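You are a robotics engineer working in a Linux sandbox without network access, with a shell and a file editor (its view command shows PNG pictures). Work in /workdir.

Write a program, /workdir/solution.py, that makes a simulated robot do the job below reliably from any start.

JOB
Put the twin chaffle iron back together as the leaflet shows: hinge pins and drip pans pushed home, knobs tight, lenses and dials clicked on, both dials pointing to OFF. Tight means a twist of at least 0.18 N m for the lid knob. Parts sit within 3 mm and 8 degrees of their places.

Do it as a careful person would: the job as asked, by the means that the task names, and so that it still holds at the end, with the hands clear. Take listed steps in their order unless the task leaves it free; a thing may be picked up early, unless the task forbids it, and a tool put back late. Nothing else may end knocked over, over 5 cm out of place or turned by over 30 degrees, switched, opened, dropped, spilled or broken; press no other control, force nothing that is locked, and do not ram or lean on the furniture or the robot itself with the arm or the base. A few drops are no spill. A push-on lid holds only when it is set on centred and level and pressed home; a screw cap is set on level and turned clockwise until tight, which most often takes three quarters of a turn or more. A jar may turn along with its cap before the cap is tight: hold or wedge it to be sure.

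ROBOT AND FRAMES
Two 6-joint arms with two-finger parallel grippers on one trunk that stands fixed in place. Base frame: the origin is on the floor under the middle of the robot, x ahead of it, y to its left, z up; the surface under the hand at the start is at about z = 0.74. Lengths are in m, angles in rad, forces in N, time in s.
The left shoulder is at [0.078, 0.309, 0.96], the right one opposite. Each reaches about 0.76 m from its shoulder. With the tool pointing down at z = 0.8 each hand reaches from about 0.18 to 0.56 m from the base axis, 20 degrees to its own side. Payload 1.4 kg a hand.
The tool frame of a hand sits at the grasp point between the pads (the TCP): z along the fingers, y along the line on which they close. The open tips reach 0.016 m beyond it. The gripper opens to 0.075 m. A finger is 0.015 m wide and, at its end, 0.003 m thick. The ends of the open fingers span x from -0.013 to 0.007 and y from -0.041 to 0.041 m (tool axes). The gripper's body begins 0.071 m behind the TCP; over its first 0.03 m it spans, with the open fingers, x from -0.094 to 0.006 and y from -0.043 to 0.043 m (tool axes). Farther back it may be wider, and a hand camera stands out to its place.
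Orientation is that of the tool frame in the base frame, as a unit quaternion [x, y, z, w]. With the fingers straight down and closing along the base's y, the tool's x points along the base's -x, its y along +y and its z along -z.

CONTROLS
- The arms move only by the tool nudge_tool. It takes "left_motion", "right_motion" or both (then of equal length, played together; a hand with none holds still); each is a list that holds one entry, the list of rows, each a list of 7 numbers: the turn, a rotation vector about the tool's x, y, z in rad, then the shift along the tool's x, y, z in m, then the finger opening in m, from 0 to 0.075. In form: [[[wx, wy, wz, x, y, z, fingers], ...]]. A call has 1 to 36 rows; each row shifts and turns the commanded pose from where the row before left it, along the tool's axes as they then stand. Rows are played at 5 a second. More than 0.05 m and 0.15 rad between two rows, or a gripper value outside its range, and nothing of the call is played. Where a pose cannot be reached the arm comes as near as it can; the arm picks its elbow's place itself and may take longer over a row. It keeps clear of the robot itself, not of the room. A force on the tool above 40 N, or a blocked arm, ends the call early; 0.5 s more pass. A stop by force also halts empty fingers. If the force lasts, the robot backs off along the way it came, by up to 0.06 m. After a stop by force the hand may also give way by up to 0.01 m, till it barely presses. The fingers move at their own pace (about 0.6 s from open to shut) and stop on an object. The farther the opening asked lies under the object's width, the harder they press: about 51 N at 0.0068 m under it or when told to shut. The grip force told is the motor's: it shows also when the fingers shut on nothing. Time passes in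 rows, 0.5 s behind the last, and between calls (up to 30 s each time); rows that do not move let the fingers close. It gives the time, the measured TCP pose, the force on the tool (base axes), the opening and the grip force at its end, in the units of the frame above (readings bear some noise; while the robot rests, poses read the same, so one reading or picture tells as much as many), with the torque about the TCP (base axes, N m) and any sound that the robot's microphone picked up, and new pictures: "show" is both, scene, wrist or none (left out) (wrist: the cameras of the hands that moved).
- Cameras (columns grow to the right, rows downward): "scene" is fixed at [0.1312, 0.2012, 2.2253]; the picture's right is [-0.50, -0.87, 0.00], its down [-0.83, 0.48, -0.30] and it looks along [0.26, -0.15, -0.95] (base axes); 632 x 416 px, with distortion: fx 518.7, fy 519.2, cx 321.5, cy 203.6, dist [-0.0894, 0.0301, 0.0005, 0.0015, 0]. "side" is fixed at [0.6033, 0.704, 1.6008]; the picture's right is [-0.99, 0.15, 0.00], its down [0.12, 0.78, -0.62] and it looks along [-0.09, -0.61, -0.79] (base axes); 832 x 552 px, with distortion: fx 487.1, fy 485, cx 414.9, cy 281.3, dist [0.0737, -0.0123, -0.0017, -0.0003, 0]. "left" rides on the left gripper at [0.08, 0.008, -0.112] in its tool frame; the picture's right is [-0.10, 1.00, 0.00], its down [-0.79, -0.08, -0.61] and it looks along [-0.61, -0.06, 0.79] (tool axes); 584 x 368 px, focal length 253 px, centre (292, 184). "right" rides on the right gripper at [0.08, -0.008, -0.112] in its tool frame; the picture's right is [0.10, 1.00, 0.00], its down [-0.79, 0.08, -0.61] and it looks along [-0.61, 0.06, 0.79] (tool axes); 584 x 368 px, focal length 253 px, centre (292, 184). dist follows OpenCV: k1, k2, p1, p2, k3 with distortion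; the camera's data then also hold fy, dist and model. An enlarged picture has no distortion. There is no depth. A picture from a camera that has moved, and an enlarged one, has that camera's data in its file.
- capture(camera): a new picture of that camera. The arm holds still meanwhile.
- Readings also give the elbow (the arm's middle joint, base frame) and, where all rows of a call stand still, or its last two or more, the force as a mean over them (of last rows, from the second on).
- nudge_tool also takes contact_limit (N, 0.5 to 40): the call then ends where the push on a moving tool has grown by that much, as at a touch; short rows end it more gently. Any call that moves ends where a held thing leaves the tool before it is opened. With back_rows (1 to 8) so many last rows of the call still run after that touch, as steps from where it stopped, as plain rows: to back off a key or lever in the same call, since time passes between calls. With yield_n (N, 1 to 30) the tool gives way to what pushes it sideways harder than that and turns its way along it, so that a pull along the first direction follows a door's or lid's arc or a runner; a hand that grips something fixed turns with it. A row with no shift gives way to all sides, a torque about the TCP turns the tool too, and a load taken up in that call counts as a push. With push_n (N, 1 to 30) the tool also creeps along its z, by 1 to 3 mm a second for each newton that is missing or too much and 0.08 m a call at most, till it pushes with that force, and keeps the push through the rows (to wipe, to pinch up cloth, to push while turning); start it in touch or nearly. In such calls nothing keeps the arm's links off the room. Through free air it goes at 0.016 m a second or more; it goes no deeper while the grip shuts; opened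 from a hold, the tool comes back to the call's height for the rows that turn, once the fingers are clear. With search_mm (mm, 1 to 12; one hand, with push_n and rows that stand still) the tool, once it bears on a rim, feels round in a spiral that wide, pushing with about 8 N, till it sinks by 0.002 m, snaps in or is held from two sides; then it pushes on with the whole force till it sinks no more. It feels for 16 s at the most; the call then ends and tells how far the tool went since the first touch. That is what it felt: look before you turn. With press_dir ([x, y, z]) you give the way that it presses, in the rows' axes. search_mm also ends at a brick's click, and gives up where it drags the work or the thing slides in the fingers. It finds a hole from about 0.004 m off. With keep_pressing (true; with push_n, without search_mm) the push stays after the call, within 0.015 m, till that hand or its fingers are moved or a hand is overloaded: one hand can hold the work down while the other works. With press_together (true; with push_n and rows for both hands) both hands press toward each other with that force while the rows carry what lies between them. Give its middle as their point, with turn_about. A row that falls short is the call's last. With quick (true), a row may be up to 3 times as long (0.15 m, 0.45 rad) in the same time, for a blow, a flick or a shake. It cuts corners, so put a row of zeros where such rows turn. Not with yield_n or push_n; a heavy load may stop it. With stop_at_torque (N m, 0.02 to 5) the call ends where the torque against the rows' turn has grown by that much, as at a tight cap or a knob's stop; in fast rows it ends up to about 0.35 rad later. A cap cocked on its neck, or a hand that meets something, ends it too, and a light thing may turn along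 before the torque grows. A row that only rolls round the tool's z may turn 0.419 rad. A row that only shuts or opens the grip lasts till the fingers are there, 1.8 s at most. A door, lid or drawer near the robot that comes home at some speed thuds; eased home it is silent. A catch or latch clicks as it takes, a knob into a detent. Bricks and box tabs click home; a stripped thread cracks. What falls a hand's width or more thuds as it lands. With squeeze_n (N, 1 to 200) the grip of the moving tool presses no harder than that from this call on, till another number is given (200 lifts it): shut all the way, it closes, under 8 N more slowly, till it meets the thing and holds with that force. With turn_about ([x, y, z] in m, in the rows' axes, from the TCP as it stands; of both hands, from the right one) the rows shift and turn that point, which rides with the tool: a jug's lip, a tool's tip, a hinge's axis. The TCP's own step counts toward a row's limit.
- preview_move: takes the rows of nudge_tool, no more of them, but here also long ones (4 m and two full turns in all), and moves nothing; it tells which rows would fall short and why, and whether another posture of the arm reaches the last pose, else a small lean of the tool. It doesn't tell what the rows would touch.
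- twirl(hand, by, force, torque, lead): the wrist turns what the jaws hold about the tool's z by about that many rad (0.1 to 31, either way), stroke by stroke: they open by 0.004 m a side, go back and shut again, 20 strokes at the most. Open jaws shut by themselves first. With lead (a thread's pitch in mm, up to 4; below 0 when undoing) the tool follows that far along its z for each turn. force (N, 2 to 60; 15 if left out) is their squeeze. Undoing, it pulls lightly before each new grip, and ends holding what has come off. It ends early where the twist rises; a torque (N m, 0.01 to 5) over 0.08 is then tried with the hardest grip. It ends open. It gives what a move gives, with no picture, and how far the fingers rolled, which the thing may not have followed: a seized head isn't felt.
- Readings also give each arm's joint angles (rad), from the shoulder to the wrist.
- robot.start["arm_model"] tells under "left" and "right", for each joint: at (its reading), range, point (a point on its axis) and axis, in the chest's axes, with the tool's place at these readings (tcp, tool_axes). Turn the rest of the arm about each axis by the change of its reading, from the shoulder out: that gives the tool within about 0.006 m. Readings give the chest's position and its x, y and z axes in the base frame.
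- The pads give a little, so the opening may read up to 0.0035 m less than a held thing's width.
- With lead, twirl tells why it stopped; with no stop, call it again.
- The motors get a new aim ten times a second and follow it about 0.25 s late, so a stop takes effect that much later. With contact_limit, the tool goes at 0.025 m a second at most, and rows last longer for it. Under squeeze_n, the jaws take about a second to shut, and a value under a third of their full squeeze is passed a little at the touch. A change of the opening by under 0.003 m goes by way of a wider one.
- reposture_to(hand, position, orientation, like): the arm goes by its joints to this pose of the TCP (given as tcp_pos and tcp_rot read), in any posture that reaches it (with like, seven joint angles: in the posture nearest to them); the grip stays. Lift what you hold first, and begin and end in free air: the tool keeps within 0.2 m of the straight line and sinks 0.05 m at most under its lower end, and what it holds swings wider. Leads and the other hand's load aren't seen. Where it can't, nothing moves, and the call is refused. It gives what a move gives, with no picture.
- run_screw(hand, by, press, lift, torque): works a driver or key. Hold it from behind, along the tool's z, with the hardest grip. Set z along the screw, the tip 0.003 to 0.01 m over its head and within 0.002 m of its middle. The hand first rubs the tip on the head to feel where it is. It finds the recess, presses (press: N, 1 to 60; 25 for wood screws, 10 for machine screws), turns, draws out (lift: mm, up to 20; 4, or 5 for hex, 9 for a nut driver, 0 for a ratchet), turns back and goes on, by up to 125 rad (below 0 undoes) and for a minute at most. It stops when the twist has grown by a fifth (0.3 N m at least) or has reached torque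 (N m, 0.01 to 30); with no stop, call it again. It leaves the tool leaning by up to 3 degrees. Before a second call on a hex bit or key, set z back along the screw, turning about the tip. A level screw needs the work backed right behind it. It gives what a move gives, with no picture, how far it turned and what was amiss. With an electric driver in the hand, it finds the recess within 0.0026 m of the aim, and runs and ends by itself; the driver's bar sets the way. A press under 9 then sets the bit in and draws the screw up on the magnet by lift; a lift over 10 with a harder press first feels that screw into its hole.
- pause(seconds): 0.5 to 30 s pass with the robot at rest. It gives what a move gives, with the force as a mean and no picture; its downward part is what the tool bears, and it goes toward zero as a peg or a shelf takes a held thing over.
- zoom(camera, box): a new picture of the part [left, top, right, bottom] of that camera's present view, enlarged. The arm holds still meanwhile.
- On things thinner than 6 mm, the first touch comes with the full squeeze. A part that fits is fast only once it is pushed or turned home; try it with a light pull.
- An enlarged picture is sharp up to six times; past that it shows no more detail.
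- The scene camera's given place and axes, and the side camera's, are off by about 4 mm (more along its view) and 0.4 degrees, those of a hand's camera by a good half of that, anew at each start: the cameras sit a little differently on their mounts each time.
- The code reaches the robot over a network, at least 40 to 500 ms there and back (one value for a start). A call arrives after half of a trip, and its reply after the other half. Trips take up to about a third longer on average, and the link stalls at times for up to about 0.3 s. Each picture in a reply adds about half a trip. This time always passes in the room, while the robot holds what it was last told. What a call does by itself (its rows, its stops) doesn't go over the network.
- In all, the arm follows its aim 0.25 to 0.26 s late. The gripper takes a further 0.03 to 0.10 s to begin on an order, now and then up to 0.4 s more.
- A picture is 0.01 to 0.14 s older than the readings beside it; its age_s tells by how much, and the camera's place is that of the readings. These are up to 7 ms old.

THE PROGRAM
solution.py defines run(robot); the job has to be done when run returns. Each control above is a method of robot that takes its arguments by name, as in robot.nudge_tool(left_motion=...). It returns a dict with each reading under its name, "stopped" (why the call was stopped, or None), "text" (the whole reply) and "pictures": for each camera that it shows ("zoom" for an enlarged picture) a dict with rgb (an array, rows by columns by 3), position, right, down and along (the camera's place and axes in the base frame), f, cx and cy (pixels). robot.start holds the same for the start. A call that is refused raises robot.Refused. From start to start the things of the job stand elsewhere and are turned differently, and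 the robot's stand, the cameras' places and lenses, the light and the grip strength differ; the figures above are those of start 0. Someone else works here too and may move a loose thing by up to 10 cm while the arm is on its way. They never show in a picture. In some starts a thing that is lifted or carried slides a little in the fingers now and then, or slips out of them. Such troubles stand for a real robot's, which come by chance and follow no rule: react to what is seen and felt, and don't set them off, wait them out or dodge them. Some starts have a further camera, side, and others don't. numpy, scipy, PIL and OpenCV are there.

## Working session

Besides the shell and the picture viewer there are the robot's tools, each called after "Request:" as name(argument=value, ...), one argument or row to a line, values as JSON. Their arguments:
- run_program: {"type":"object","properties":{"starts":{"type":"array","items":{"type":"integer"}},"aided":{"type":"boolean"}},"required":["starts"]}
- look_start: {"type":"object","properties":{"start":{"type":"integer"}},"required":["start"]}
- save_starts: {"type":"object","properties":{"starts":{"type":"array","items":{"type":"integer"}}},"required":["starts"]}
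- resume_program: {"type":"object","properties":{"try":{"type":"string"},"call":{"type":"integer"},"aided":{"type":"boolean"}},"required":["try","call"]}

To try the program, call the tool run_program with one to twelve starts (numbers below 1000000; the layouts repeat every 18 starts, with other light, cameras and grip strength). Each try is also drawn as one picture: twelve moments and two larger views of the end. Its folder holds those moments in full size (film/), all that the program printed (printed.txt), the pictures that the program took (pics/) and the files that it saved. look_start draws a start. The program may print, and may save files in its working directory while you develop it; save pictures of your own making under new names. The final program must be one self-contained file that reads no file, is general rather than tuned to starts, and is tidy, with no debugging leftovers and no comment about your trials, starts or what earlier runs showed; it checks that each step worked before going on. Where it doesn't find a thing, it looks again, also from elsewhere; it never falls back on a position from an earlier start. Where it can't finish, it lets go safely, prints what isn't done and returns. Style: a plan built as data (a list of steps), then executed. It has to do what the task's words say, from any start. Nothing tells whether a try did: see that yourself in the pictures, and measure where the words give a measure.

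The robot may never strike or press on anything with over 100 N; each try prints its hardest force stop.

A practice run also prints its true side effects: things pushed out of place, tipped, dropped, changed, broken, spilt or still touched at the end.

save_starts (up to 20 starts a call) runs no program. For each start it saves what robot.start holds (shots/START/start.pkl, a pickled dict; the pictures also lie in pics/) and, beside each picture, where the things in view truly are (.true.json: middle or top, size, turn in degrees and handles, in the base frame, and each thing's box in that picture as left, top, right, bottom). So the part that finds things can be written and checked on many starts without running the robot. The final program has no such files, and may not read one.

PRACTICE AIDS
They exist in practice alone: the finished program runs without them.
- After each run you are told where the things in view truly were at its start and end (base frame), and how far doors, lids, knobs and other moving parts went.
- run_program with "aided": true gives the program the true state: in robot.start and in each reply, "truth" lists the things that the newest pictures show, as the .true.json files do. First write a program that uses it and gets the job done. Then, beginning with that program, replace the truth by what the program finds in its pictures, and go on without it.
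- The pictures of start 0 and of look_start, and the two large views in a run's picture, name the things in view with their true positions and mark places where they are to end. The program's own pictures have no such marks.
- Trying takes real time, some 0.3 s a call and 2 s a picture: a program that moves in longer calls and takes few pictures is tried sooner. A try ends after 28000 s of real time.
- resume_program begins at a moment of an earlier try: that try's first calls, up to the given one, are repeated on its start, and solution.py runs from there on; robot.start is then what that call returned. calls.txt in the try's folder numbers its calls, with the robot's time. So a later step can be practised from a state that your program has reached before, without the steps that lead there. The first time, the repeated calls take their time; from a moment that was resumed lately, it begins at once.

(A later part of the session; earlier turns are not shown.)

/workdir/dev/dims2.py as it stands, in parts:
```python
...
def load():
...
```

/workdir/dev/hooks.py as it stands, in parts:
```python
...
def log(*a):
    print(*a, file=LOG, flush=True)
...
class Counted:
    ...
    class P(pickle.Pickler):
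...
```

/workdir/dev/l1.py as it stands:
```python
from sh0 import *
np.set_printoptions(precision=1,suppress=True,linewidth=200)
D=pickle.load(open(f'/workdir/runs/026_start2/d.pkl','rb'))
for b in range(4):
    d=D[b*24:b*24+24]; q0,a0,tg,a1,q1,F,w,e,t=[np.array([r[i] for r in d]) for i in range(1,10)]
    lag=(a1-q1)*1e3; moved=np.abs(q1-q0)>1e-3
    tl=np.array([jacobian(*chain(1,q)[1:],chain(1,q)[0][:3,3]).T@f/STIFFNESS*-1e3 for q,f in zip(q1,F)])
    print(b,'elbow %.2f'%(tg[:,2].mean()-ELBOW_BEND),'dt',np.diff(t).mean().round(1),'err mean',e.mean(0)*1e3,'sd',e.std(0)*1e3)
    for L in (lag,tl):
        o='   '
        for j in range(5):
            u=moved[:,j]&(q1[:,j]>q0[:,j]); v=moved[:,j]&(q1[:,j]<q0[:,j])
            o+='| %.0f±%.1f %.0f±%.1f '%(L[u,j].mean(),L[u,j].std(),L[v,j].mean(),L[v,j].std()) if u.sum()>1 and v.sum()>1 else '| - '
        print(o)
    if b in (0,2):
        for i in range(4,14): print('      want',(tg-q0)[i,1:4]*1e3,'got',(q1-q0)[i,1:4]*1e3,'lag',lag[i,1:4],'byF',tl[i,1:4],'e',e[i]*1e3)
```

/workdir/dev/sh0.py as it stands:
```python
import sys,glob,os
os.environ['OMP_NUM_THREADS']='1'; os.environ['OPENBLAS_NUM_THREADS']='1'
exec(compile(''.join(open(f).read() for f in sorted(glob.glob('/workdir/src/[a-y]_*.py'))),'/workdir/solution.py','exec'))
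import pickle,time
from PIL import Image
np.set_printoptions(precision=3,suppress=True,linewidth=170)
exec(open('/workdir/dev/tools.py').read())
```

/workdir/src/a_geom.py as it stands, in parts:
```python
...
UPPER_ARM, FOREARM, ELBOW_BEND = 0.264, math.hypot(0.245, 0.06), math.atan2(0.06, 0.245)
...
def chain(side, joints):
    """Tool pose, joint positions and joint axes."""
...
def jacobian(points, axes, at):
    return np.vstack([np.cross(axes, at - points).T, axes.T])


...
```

```bash
cd /workdir/dev; python3 l1.py
```

```text
0 elbow 0.61 dt 1.8 err mean [-0.6  0.1 -1.6] sd [0.9 0.8 1. ]
   | 3±1.9 -3±1.6 | 13±3.4 -18±4.7 | 10±11.1 -10±5.2 | 6±3.9 -8±9.5 | 4±1.3 -1±2.1 
   | 1±3.6 -0±4.2 | -9±3.8 5±6.5 | 13±7.6 -13±7.5 | -65±84.8 56±84.0 | -4±12.9 3±13.3 
      want [-11.6  39.  -30.4] got [ -1.2  14.  -13.1] lag [-24.4  32.  -23.2] byF [11.  15.1 91.7] e [ 0.4 -1.1  1.4]
      want [ 4.  -5.8 -0.8] got [ 0.6 -0.1 -7.9] lag [ 17.4 -12.7   7. ] byF [  -5.3  -13.1 -101.4] e [ 0.7 -0.   0.4]
      want [-10.1  11.7   3.1] got [-13.5  24.8   3.4] lag [-10.6  -6.    5.7] byF [  8.9  17.  119.3] e [-2.8  0.7 -2.2]
      want [  2.2 -34.7  22.6] got [  7.8 -39.4  27.3] lag [ 8.4 -2.4  1.3] byF [  -7.4  -15.4 -115.2] e [-0.7 -0.5 -1.7]
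      want [-16.4  52.5 -41.7] got [-15.4  57.9 -44.1] lag [-15.1   1.6  -3.6] byF [ 11.2  18.3 120.8] e [-0.1  1.3 -2.1]
      want [ 12.6 -39.7  22.9] got [ 13.1 -37.   23.3] lag [13.5 -9.7  5.6] byF [  -5.5  -14.7 -115. ] e [-0.6  0.4 -1.1]
      want [ 36.8 -57.   16.5] got [ 38.  -55.1  17.9] lag [12.8 -8.9  4.6] byF [ -10.1  -17.8 -126.1] e [-0.8  0.2 -1.3]
      want [-10.  -10.4  15.9] got [ -3.6 -10.7  15.5] lag [-20.4  -6.7   6.4] byF [-6.1 -1.3 19.2] e [-0.7 -0.8 -3.2]
      want [-24.4  45.2 -26.5] got [-10.9  22.1 -12.7] lag [-27.4  30.1 -19.8] byF [ 0.4  6.9 66.5] e [ 1.8  1.2 -0.6]
      want [-10.8  38.5 -31.8] got [ -6.5  39.4 -32.1] lag [-18.2   6.   -5.7] byF [  5.5  15.5 123.4] e [-0.4  0.2 -2.5]
1 elbow 0.62 dt 0.8 err mean [-0.1  0.1 -1.1] sd [1.  0.8 2.4]
   | 3±2.1 -3±3.1 | 18±5.2 -20±4.6 | 9±5.1 -16±11.4 | 12±9.2 -6±5.1 | 2±1.5 -1±2.8 
   | 2±5.0 -1±3.2 | 0±8.9 2±9.5 | 10±9.6 -6±12.1 | -3±103.8 55±56.9 | -4±10.8 -1±11.2 
2 elbow 1.24 dt 1.8 err mean [-0.6  0.2 -1.7] sd [0.7 0.8 1.1]
   | 2±2.2 -3±3.2 | 11±2.6 -18±2.3 | 11±3.3 -7±5.0 | 4±4.2 -11±5.1 | 2±2.9 -4±3.2 
   | 3±4.2 -1±3.6 | 0±7.0 -3±6.4 | 9±3.2 -10±4.2 | -41±25.1 24±51.9 | -4±10.8 4±7.6 
      want [ 15.9  60.6 -81.5] got [ 20.9  57.5 -75.6] lag [  9.1  10.1 -11.9] byF [10.8  7.5 16.8] e [-0.4  0.8 -2.1]
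      want [-12.8 -31.5  36.5] got [ -7.6 -33.1  39.9] lag [-19.3  -5.4   2.6] byF [-16.7 -12.3 -31.4] e [-0.5  0.4 -2.5]
      want [-13.   -9.1  15. ] got [ -5.2 -16.9  23.8] lag [-21.7   0.8  -2.8] byF [ -9.6  -9.5 -33.7] e [-0.5 -0.7 -2.2]
      want [ -2.1  10.9 -17.5] got [-0.6  5.7 -9. ] lag [-15.6  12.2 -14.5] byF [-1.1  7.6 52.7] e [-1.1 -1.   0.1]
      want [ -0.8  10.9 -15. ] got [-0.9  4.3 -3.1] lag [  0.1  13.6 -17.8] byF [5.8 3.5 4.9] e [-0.4  0.7  1. ]
      want [ 3.  -4.1 -4. ] got [ 6.9 -3.4 -0.6] lag [10.1 -7.7 -9.4] byF [  0.6  -8.3 -60. ] e [-0.8  0.9 -2.6]
      want [-14.1  34.4 -28.1] got [-10.5  29.6 -19.7] lag [-17.6  11.8 -14.4] byF [ 2.5 13.1 78.2] e [-0.3  0.8 -1.1]
      want [-11.4 -29.4  33.6] got [ -8.4 -26.8  33.5] lag [-17.   -9.6   6.1] byF [-11.   -6.6 -11.4] e [-0.4  1.1 -2.4]
      want [ 24.1   9.2 -38.9] got [ 24.2  11.9 -36.7] lag [13.9  4.4 -8.2] byF [9.  5.  6.9] e [-1.   0.7 -1.3]
      want [ 14.9 -21.9   2.1] got [ 20.9 -27.6   9. ] lag [ 7.9 -1.3 -0.9] byF [-10.  -16.9 -82.7] e [-0.8 -1.  -1.9]
3 elbow 1.25 dt 0.8 err mean [-0.5  0.1 -1.2] sd [1.2 0.9 2.1]
   | 2±2.1 -3±2.4 | 13±5.5 -17±3.3 | 9±3.8 -10±3.6 | 5±5.6 -6±4.2 | 2±1.6 -3±1.1 
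   | 1±3.0 -1±2.7 | 2±9.6 -4±5.7 | 10±4.7 -9±10.2 | -34±64.4 25±58.4 | -1±7.6 1±7.2 
```

```bash
cd /workdir/dev; cat > l2.py <<'E'
from sh0 import *
from scipy.optimize import minimize
np.set_printoptions(precision=2,suppress=True,linewidth=200)
S=[]
for s in (1,2,3):
    D=pickle.load(open(f'/workdir/runs/025_start{s}/d.pkl','rb'))
    for side in (1,-1): S.append([(r[0],r[1],r[4],r[5],r[7]) for r in D if r[0]==side])
D=pickle.load(open(f'/workdir/runs/026_start2/d.pkl','rb')); S.append([(r[0],r[1],r[4],r[5],r[7]) for i,r in enumerate(D) if i//24%2==0])
def J(side,q):
    p,a,b=chain(side,q); return jacobian(a,b,p[:3,3])
S=[[(q0,a1-q1,w,J(sd,q1),q1) for sd,q0,a1,q1,w in seq] for seq in S]
print([np.round([r[4][2]-ELBOW_BEND for r in seq[5::40]],2) for seq in S])
def filt(p,report=False):
    sc=np.exp(p[:6])*1e-3; sp,sr,drift,far=np.exp(p[6:10])*1e-3; nll=0; E=[]
    for seq in S:
        x=np.r_[p[10:16],p[16:22]]*1e-3; P=np.diag(np.r_[1,3,3,3,1,1,1,2,2,2,1,1]**2*1e-6); last=seq[0][4]
        for q0,lag,w,Jq,q in seq:
            P[:6,:6]+=np.diag(np.array([.3,1,1,1,.3,.3])**2)*(drift**2+far**2*min(np.linalg.norm(q-last),1)); last=q
            N=np.linalg.inv(Jq.T@np.diag([sp**-2]*3+[sr**-2]*3)@Jq+np.eye(6)/0.04**2)+np.diag(sc**2)
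            m=w!=0; H=np.c_[np.eye(6),np.diag(w)][m]; v=lag[m]-H@x; C=H@P@H.T+N[m][:,m]
            if not m.any(): continue
            r=v@np.linalg.solve(C,v); nll+=0.5*np.linalg.slogdet(C)[1]+0.5*(6+m.sum())*np.log1p(r/6)
            K=P@H.T@np.linalg.inv(C); x=x+K@v/max(1,(r/12)**.5); P=P-K@H@P
            E.append(np.r_[Jq[:3,m]@v,q[2]-ELBOW_BEND])
        if report: print(x*1e3)
    if report:
        E=np.array(E)
        for lo,hi in ((0,.3),(.3,.5),(.5,.9),(.9,3)):
            k=(E[:,3]>lo)&(E[:,3]<=hi); print(lo,hi,k.sum(),np.sqrt((E[k,:3]**2).mean(0))*1e3)
    return nll
p0=np.r_[np.log([1.5,2,2,2,2,2]),np.log([1,3,.3,3]),0,-2,-1,0,0,0,3.5,14,9,6.5,3,3]
print(filt(p0,True))
r=minimize(filt,p0,method='L-BFGS-B',options=dict(maxiter=25,eps=1e-4)); print(r.fun,np.exp(r.x[:10]),r.x[10:]); filt(r.x,True)
E
time python3 l2.py
```

```text
[array([0.23, 1.04]), array([0.86, 0.17]), array([0.26, 1.05]), array([0.85, 0.18]), array([0.2 , 1.06]), array([0.86, 0.15]), array([0.61, 1.22])]
[-0.45 -1.26 -2.53  1.52  1.28  0.16  3.42 12.6   7.22  4.29  5.44  4.33]
[-0.64 -0.59 -8.02  4.73 -0.08  0.24  4.26 13.74  7.34  7.06  4.08  5.34]
[ 0.33 -3.59  1.21 -1.79  0.21  0.47  4.47 11.48  5.12  4.85  4.04  5.23]
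[-0.14  0.45 -0.19 -2.2   0.13 -0.41  3.22 12.28  4.57  5.04  4.01  4.78]
[ 0.74  0.34 -4.05  0.23  0.07  0.7   3.75 10.89  5.52  4.15  3.2   5.6 ]
[ 0.98  3.24 -4.7   1.88 -0.12 -0.09  3.19 13.07  7.67  5.63  4.08  4.56]
[-0.79 -3.31  2.36 -2.94 -0.78  0.14  3.33 14.3   7.97  6.9   3.19  4.46]
0 0.3 189 [1.08 1.04 3.98]
0.3 0.5 51 [0.97 0.86 2.8 ]
0.5 0.9 144 [0.77 0.8  1.46]
0.9 3 144 [0.98 0.81 1.19]
-12187.58594047498
-12578.575483044144 [0.77 3.24 1.06 1.76 0.17 0.72 0.53 1.85 0.07 0.69] [-0.29 -1.85 -1.46 -0.47  0.27  0.06  3.73 14.15  8.6   6.59  4.46  5.68]
[-0.47 -0.72 -2.9   1.28  1.05  0.03  3.55 12.95  8.12  4.61  6.22  4.94]
[-0.17 -3.41 -1.99 -0.21  0.47  0.52  4.47 14.03  8.3   7.5   4.58  6.3 ]
[ 0.06 -3.45  0.73 -1.88  0.03  0.15  4.69 11.53  5.74  4.97  4.57  6.06]
[ 0.02 -0.53 -2.47 -0.41  0.43  0.17  3.35 12.15  4.77  5.03  4.49  5.62]
[ 0.36 -0.23 -3.45  0.13 -0.21  0.06  3.91 11.01  5.81  4.1   3.49  6.43]
[ 0.76  1.41 -4.5   1.48 -0.36 -0.05  3.27 13.48  8.79  6.31  4.56  5.29]
[-0.68 -3.32  1.57 -3.04 -0.34  0.18  3.41 14.35  7.97  6.96  3.5   5.14]
0 0.3 189 [1.08 1.02 3.81]
0.3 0.5 51 [0.94 0.87 2.52]
0.5 0.9 144 [0.77 0.84 1.44]
0.9 3 144 [0.89 0.79 1.11]
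real	2m28.507s
user	2m20.698s
sys	0m0.209s
```

```bash
cd /workdir; cat src/c_fit.py
```

```text
# ---------------------------------------------------------------- pictures and edge fitting

class View:
    """A picture without distortion and the pose of its camera (axes: right, down, along)."""

    def __init__(self, picture, pose=None):
        self.rgb = np.ascontiguousarray(picture["rgb"], np.uint8)
        self.focal = float(picture["f"])
        self.centre = np.array([picture["cx"], picture["cy"]], float) - 0.5
        self.size = np.array(self.rgb.shape[1::-1])
        self.pose = given_pose(picture) if pose is None else pose

    def project(self, points):
        local = apply(inverse(self.pose), points)
        depth = np.maximum(local[..., 2], 1e-3)
        return local[..., :2] / depth[..., None] * self.focal + self.centre, depth

    def motion(self, points):
        """Pixels per metre for small moves of the points."""
        pixels, depth = self.project(points)
        axes = self.pose[:3, :3].T
        slope = (pixels - self.centre) / self.focal
        return (axes[:2] - slope[..., None] * axes[2]) * (self.focal / depth)[..., None, None]

    def rays(self, pixels):
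        slope = (np.asarray(pixels, float) - self.centre) / self.focal
        return np.concatenate([slope, np.ones(slope.shape[:-1] + (1,))], -1) @ self.pose[:3, :3].T

    def on_plane(self, pixels, height):
        rays = self.rays(pixels)
        return self.pose[:3, 3] + rays * (height - self.pose[2, 3]) / np.minimum(rays[..., 2:], -1e-6)

    def inside(self, pixels, border=0):
        return np.all((pixels >= border) & (pixels <= self.size - 1 - border), -1)

    def covered(self, solids, margin=0):
        """A mask of the pixels that these shapes, each with its pose, cover."""
        mask = np.zeros(self.size[::-1], np.uint8)
        for shape, pose in solids:
            for corners in shape.corners:
                pixels, depth = self.project(apply(pose, corners))
                if depth.max() > 0.01:
                    hull = cv2.convexHull(np.clip(pixels, -2e4, 2e4).astype(np.int32))
                    cv2.fillConvexPoly(mask, hull, 255)
        return cv2.dilate(mask, np.ones((2 * margin + 1,) * 2, np.uint8))


def given_pose(picture):
    axes = np.column_stack([picture[k] for k in ("right", "down", "along")]).astype(float)
    left, _, right = np.linalg.svd(axes)
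    pose = shift(np.asarray(picture["position"], float))
    pose[:3, :3] = left @ right
    return pose


def tone(rgb):
    """Channels in which a step between two dark surfaces counts about as much as between bright ones."""
    root = np.sqrt(rgb.astype(np.float32) + 4)
    return cv2.transform(root, np.array([[0.33, 0.34, 0.33], [0.5, 0, -0.5], [-0.35, 0.7, -0.35]], np.float32))


@dataclass
class Fit:
    """A fitted pose, its covariance, the share of the expected edges that was seen, and their number."""
    pose: np.ndarray
    cover: np.ndarray
    seen: float
    count: int


class EdgeSet:
    """The edges of a shape that one view should show at a pose."""
    HALF_STEP = 0.35

    def __init__(self, view, shape, pose, others):
        eye = view.pose[:3, 3]
        points, tangents, self.weight = shape.edges(apply(inverse(pose), eye))
        self.local = points
        points, tangents = apply(pose, points), tangents @ pose[:3, :3].T
        pixels, depth = view.project(points)
        keep = view.inside(pixels, 3) & (depth > 0.02)
        for solid, place in [(shape, pose), *others]:
            back = inverse(place)
            keep[keep] = ~solid.hides(apply(back, points[keep]), apply(back, eye))
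        motion = view.motion(points)
        along = np.einsum("nij,nj->ni", motion, tangents)
        length = np.linalg.norm(along, axis=1) * depth / view.focal
        keep &= length > 0.2
        along = unit(along[keep])
        self.view, self.local, self.pixels, self.depth = view, self.local[keep], pixels[keep], depth[keep]
        self.weight = self.weight[keep] * np.minimum(length[keep], 1)
        self.along, self.normal = along, along[:, ::-1] * (1, -1)
        self.slope = motion[keep] @ lever(points[keep] - pose[:3, 3])

    def scorer(self, blur, reach):
        """A function that rates twists by how well the edges then lie on steps in the picture."""
        low = np.maximum(self.pixels.min(0) - reach - 4 * blur, 0).astype(int)
        high = np.minimum(self.pixels.max(0) + reach + 4 * blur + 1, self.view.size).astype(int)
        scale = min(1.0, 1.2 / blur)
        crop = tone(self.view.rgb[low[1]:high[1], low[0]:high[0]])
        size = np.maximum(np.round((high - low) * scale).astype(int), 2)
        crop = cv2.GaussianBlur(cv2.resize(crop, tuple(size), interpolation=cv2.INTER_AREA), (0, 0), 0.9)
        du, dv = cv2.Sobel(crop, -1, 1, 0, scale=0.3), cv2.Sobel(crop, -1, 0, 1, scale=0.3)
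        tensor = np.dstack([(du * du).sum(2), 2 * (du * dv).sum(2), (dv * dv).sum(2)])
        pick = slice(None, None, max(1, len(self.pixels) // 160))
        scale = size / (high - low)
        start = ((self.pixels[pick] - low + 0.5) * scale - 0.5).astype(np.float32)
        slope = (self.slope[pick] * scale[:, None]).astype(np.float32)
        nx, ny = self.normal[pick].T
        form = np.stack([nx * nx - ny * ny, 2 * nx * ny, ny * ny - nx * nx], -1).astype(np.float32)
        weight = self.weight[pick] * len(self.pixels) / len(start)

        def rate(twists):
            at = start + (twists.astype(np.float32) @ slope.reshape(-1, 6).T).reshape(len(twists), -1, 2)
            power = np.einsum("snk,nk->sn", cv2.remap(tensor, at, None, cv2.INTER_LINEAR), form)
            step = np.sqrt(np.maximum(power, 0))
            return (step / (step + 2 * self.HALF_STEP)) @ weight
        return rate

    def steps(self, reach):
        """Offsets (pixels along the normals) and strengths of the steps near each edge point."""
        stride = max(0.75, self.view.focal / self.depth.mean() * 0.1 * MM)
        offsets = np.arange(-math.ceil(reach / stride) - 3, math.ceil(reach / stride) + 4) * stride
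        line_up = self.pixels[:, None] + offsets[:, None] * self.normal[:, None]
        profile = 0
        for aside in (-2, -1, 0, 1, 2):
            at = (line_up + aside * stride * self.along[:, None]).astype(np.float32)
            sample = cv2.remap(self.view.rgb, at, None, cv2.INTER_LINEAR, borderMode=cv2.BORDER_REPLICATE)
            profile = profile + 0.2 * sample.astype(np.float32)
        toned = tone(profile)
        step = np.linalg.norm(toned[:, 3:-1] + toned[:, 4:] - toned[:, 1:-3] - toned[:, :-4], axis=2) / 2
        sharp = np.linalg.norm(2 * (profile[:, 3:-1] - profile[:, 1:-3]) + profile[:, 4:] - profile[:, :-4], axis=2)
        before, here, after = sharp[:, :-2], sharp[:, 1:-1], sharp[:, 2:]
        peak = (here > before) & (here >= after)
        fine = 0.5 * (before - after) / np.minimum(before - 2 * here + after, -1e-6)
        step = step[:, 1:-1]
        return offsets[3:-3] + np.where(peak, fine, 0) * stride, peak * step ** 2 / (step ** 2 + self.HALF_STEP ** 2)


def search_pose(sets, cover):
    """The twist within the prior that lays the edges best on the pictures, found by sampling."""
    random = np.random.default_rng(0)
    values, vectors = np.linalg.eigh(cover)
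    root = vectors * np.sqrt(np.maximum(values, 0))
    total = sum(s.weight.sum() for s in sets)
    reaches = [np.sqrt((np.einsum("nij,jk->nik", s.slope, root) ** 2).sum((1, 2))).mean() for s in sets]
    best, width = np.zeros((1, 6)), 1.2
    for share in (0.25, 0.12, 0.06):
        raters = [s.scorer(max(1.0, r * share), 3 * r) for s, r in zip(sets, reaches)]
        for _ in range(2):
            draws = np.vstack([best, best[random.integers(len(best), size=300)] + width * random.normal(size=(300, 6))])
            score = sum(rate(draws @ root.T) for rate in raters) / total - 0.002 * (draws ** 2).sum(1)
            best, width = draws[np.argsort(-score)[:12]], width * 0.55
    return root @ best[0]


def fit_pose(views, shape, prior, cover, others=()):
    """Fits a shape's pose to its edges in the views, from a prior pose with this twist covariance.

    The shape's size is a little unsure, so a part of what looks like a move along the view is not believed.
    """
    sizing = np.r_[prior[:3, 3] - views[0].pose[:3, 3], 0, 0, 0] * 0.2 * MM / shape.radius
    pose, believed, cover = prior, cover, cover + np.outer(sizing, sizing)
    known = np.linalg.inv(cover)

    def edge_sets():
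        sets = [EdgeSet(view, shape, pose, others) for view in views]
        return [s for s in sets if len(s.pixels) >= 4]

    sets = edge_sets()
    if sets:
        pose = twisted(pose, search_pose(sets, cover))
        sets = edge_sets()
    info, seen, count = known, 0.0, 0
    for gates in ((0.9, 0.7, 0.5), (0.45, 0.3, 0.25, 0.25)):
        if not sets:
            break
        offset, twist, found = twist_between(prior, pose), np.zeros(6), []
        for s in sets:
            per_mm = np.maximum(s.view.focal / s.depth * MM, 2.4)[:, None]
            found.append((np.einsum("ni,nij->nj", s.normal, s.slope), per_mm, *s.steps(2.5 * gates[0] * per_mm.mean())))
        for gate in gates:
            info, pull, hit = known.copy(), -known @ offset, 0.0
            for s, (slope, per_mm, offsets, strength) in zip(sets, found):
                trust = strength * np.exp(-0.5 * ((offsets - (slope @ twist)[:, None]) / (gate * per_mm)) ** 2)
                rows, choice = np.arange(len(trust)), trust.argmax(1)
                weight = s.weight * trust[rows, choice]
                hit += weight.sum()
                weight = weight / (0.3 * per_mm[:, 0]) ** 2
                info += slope.T @ (slope * weight[:, None])
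                pull += slope.T @ (weight * offsets[rows, choice])
            twist = np.linalg.solve(info, pull)
        pose = twisted(pose, twist)
        seen, count = hit / sum(s.weight.sum() for s in sets), sum(len(s.pixels) for s in sets)
        if gates[-1] > 0.25:
            sets = edge_sets()
    return Fit(twisted(prior, believed @ known @ twist_between(prior, pose)), np.linalg.inv(info), seen, count)
```

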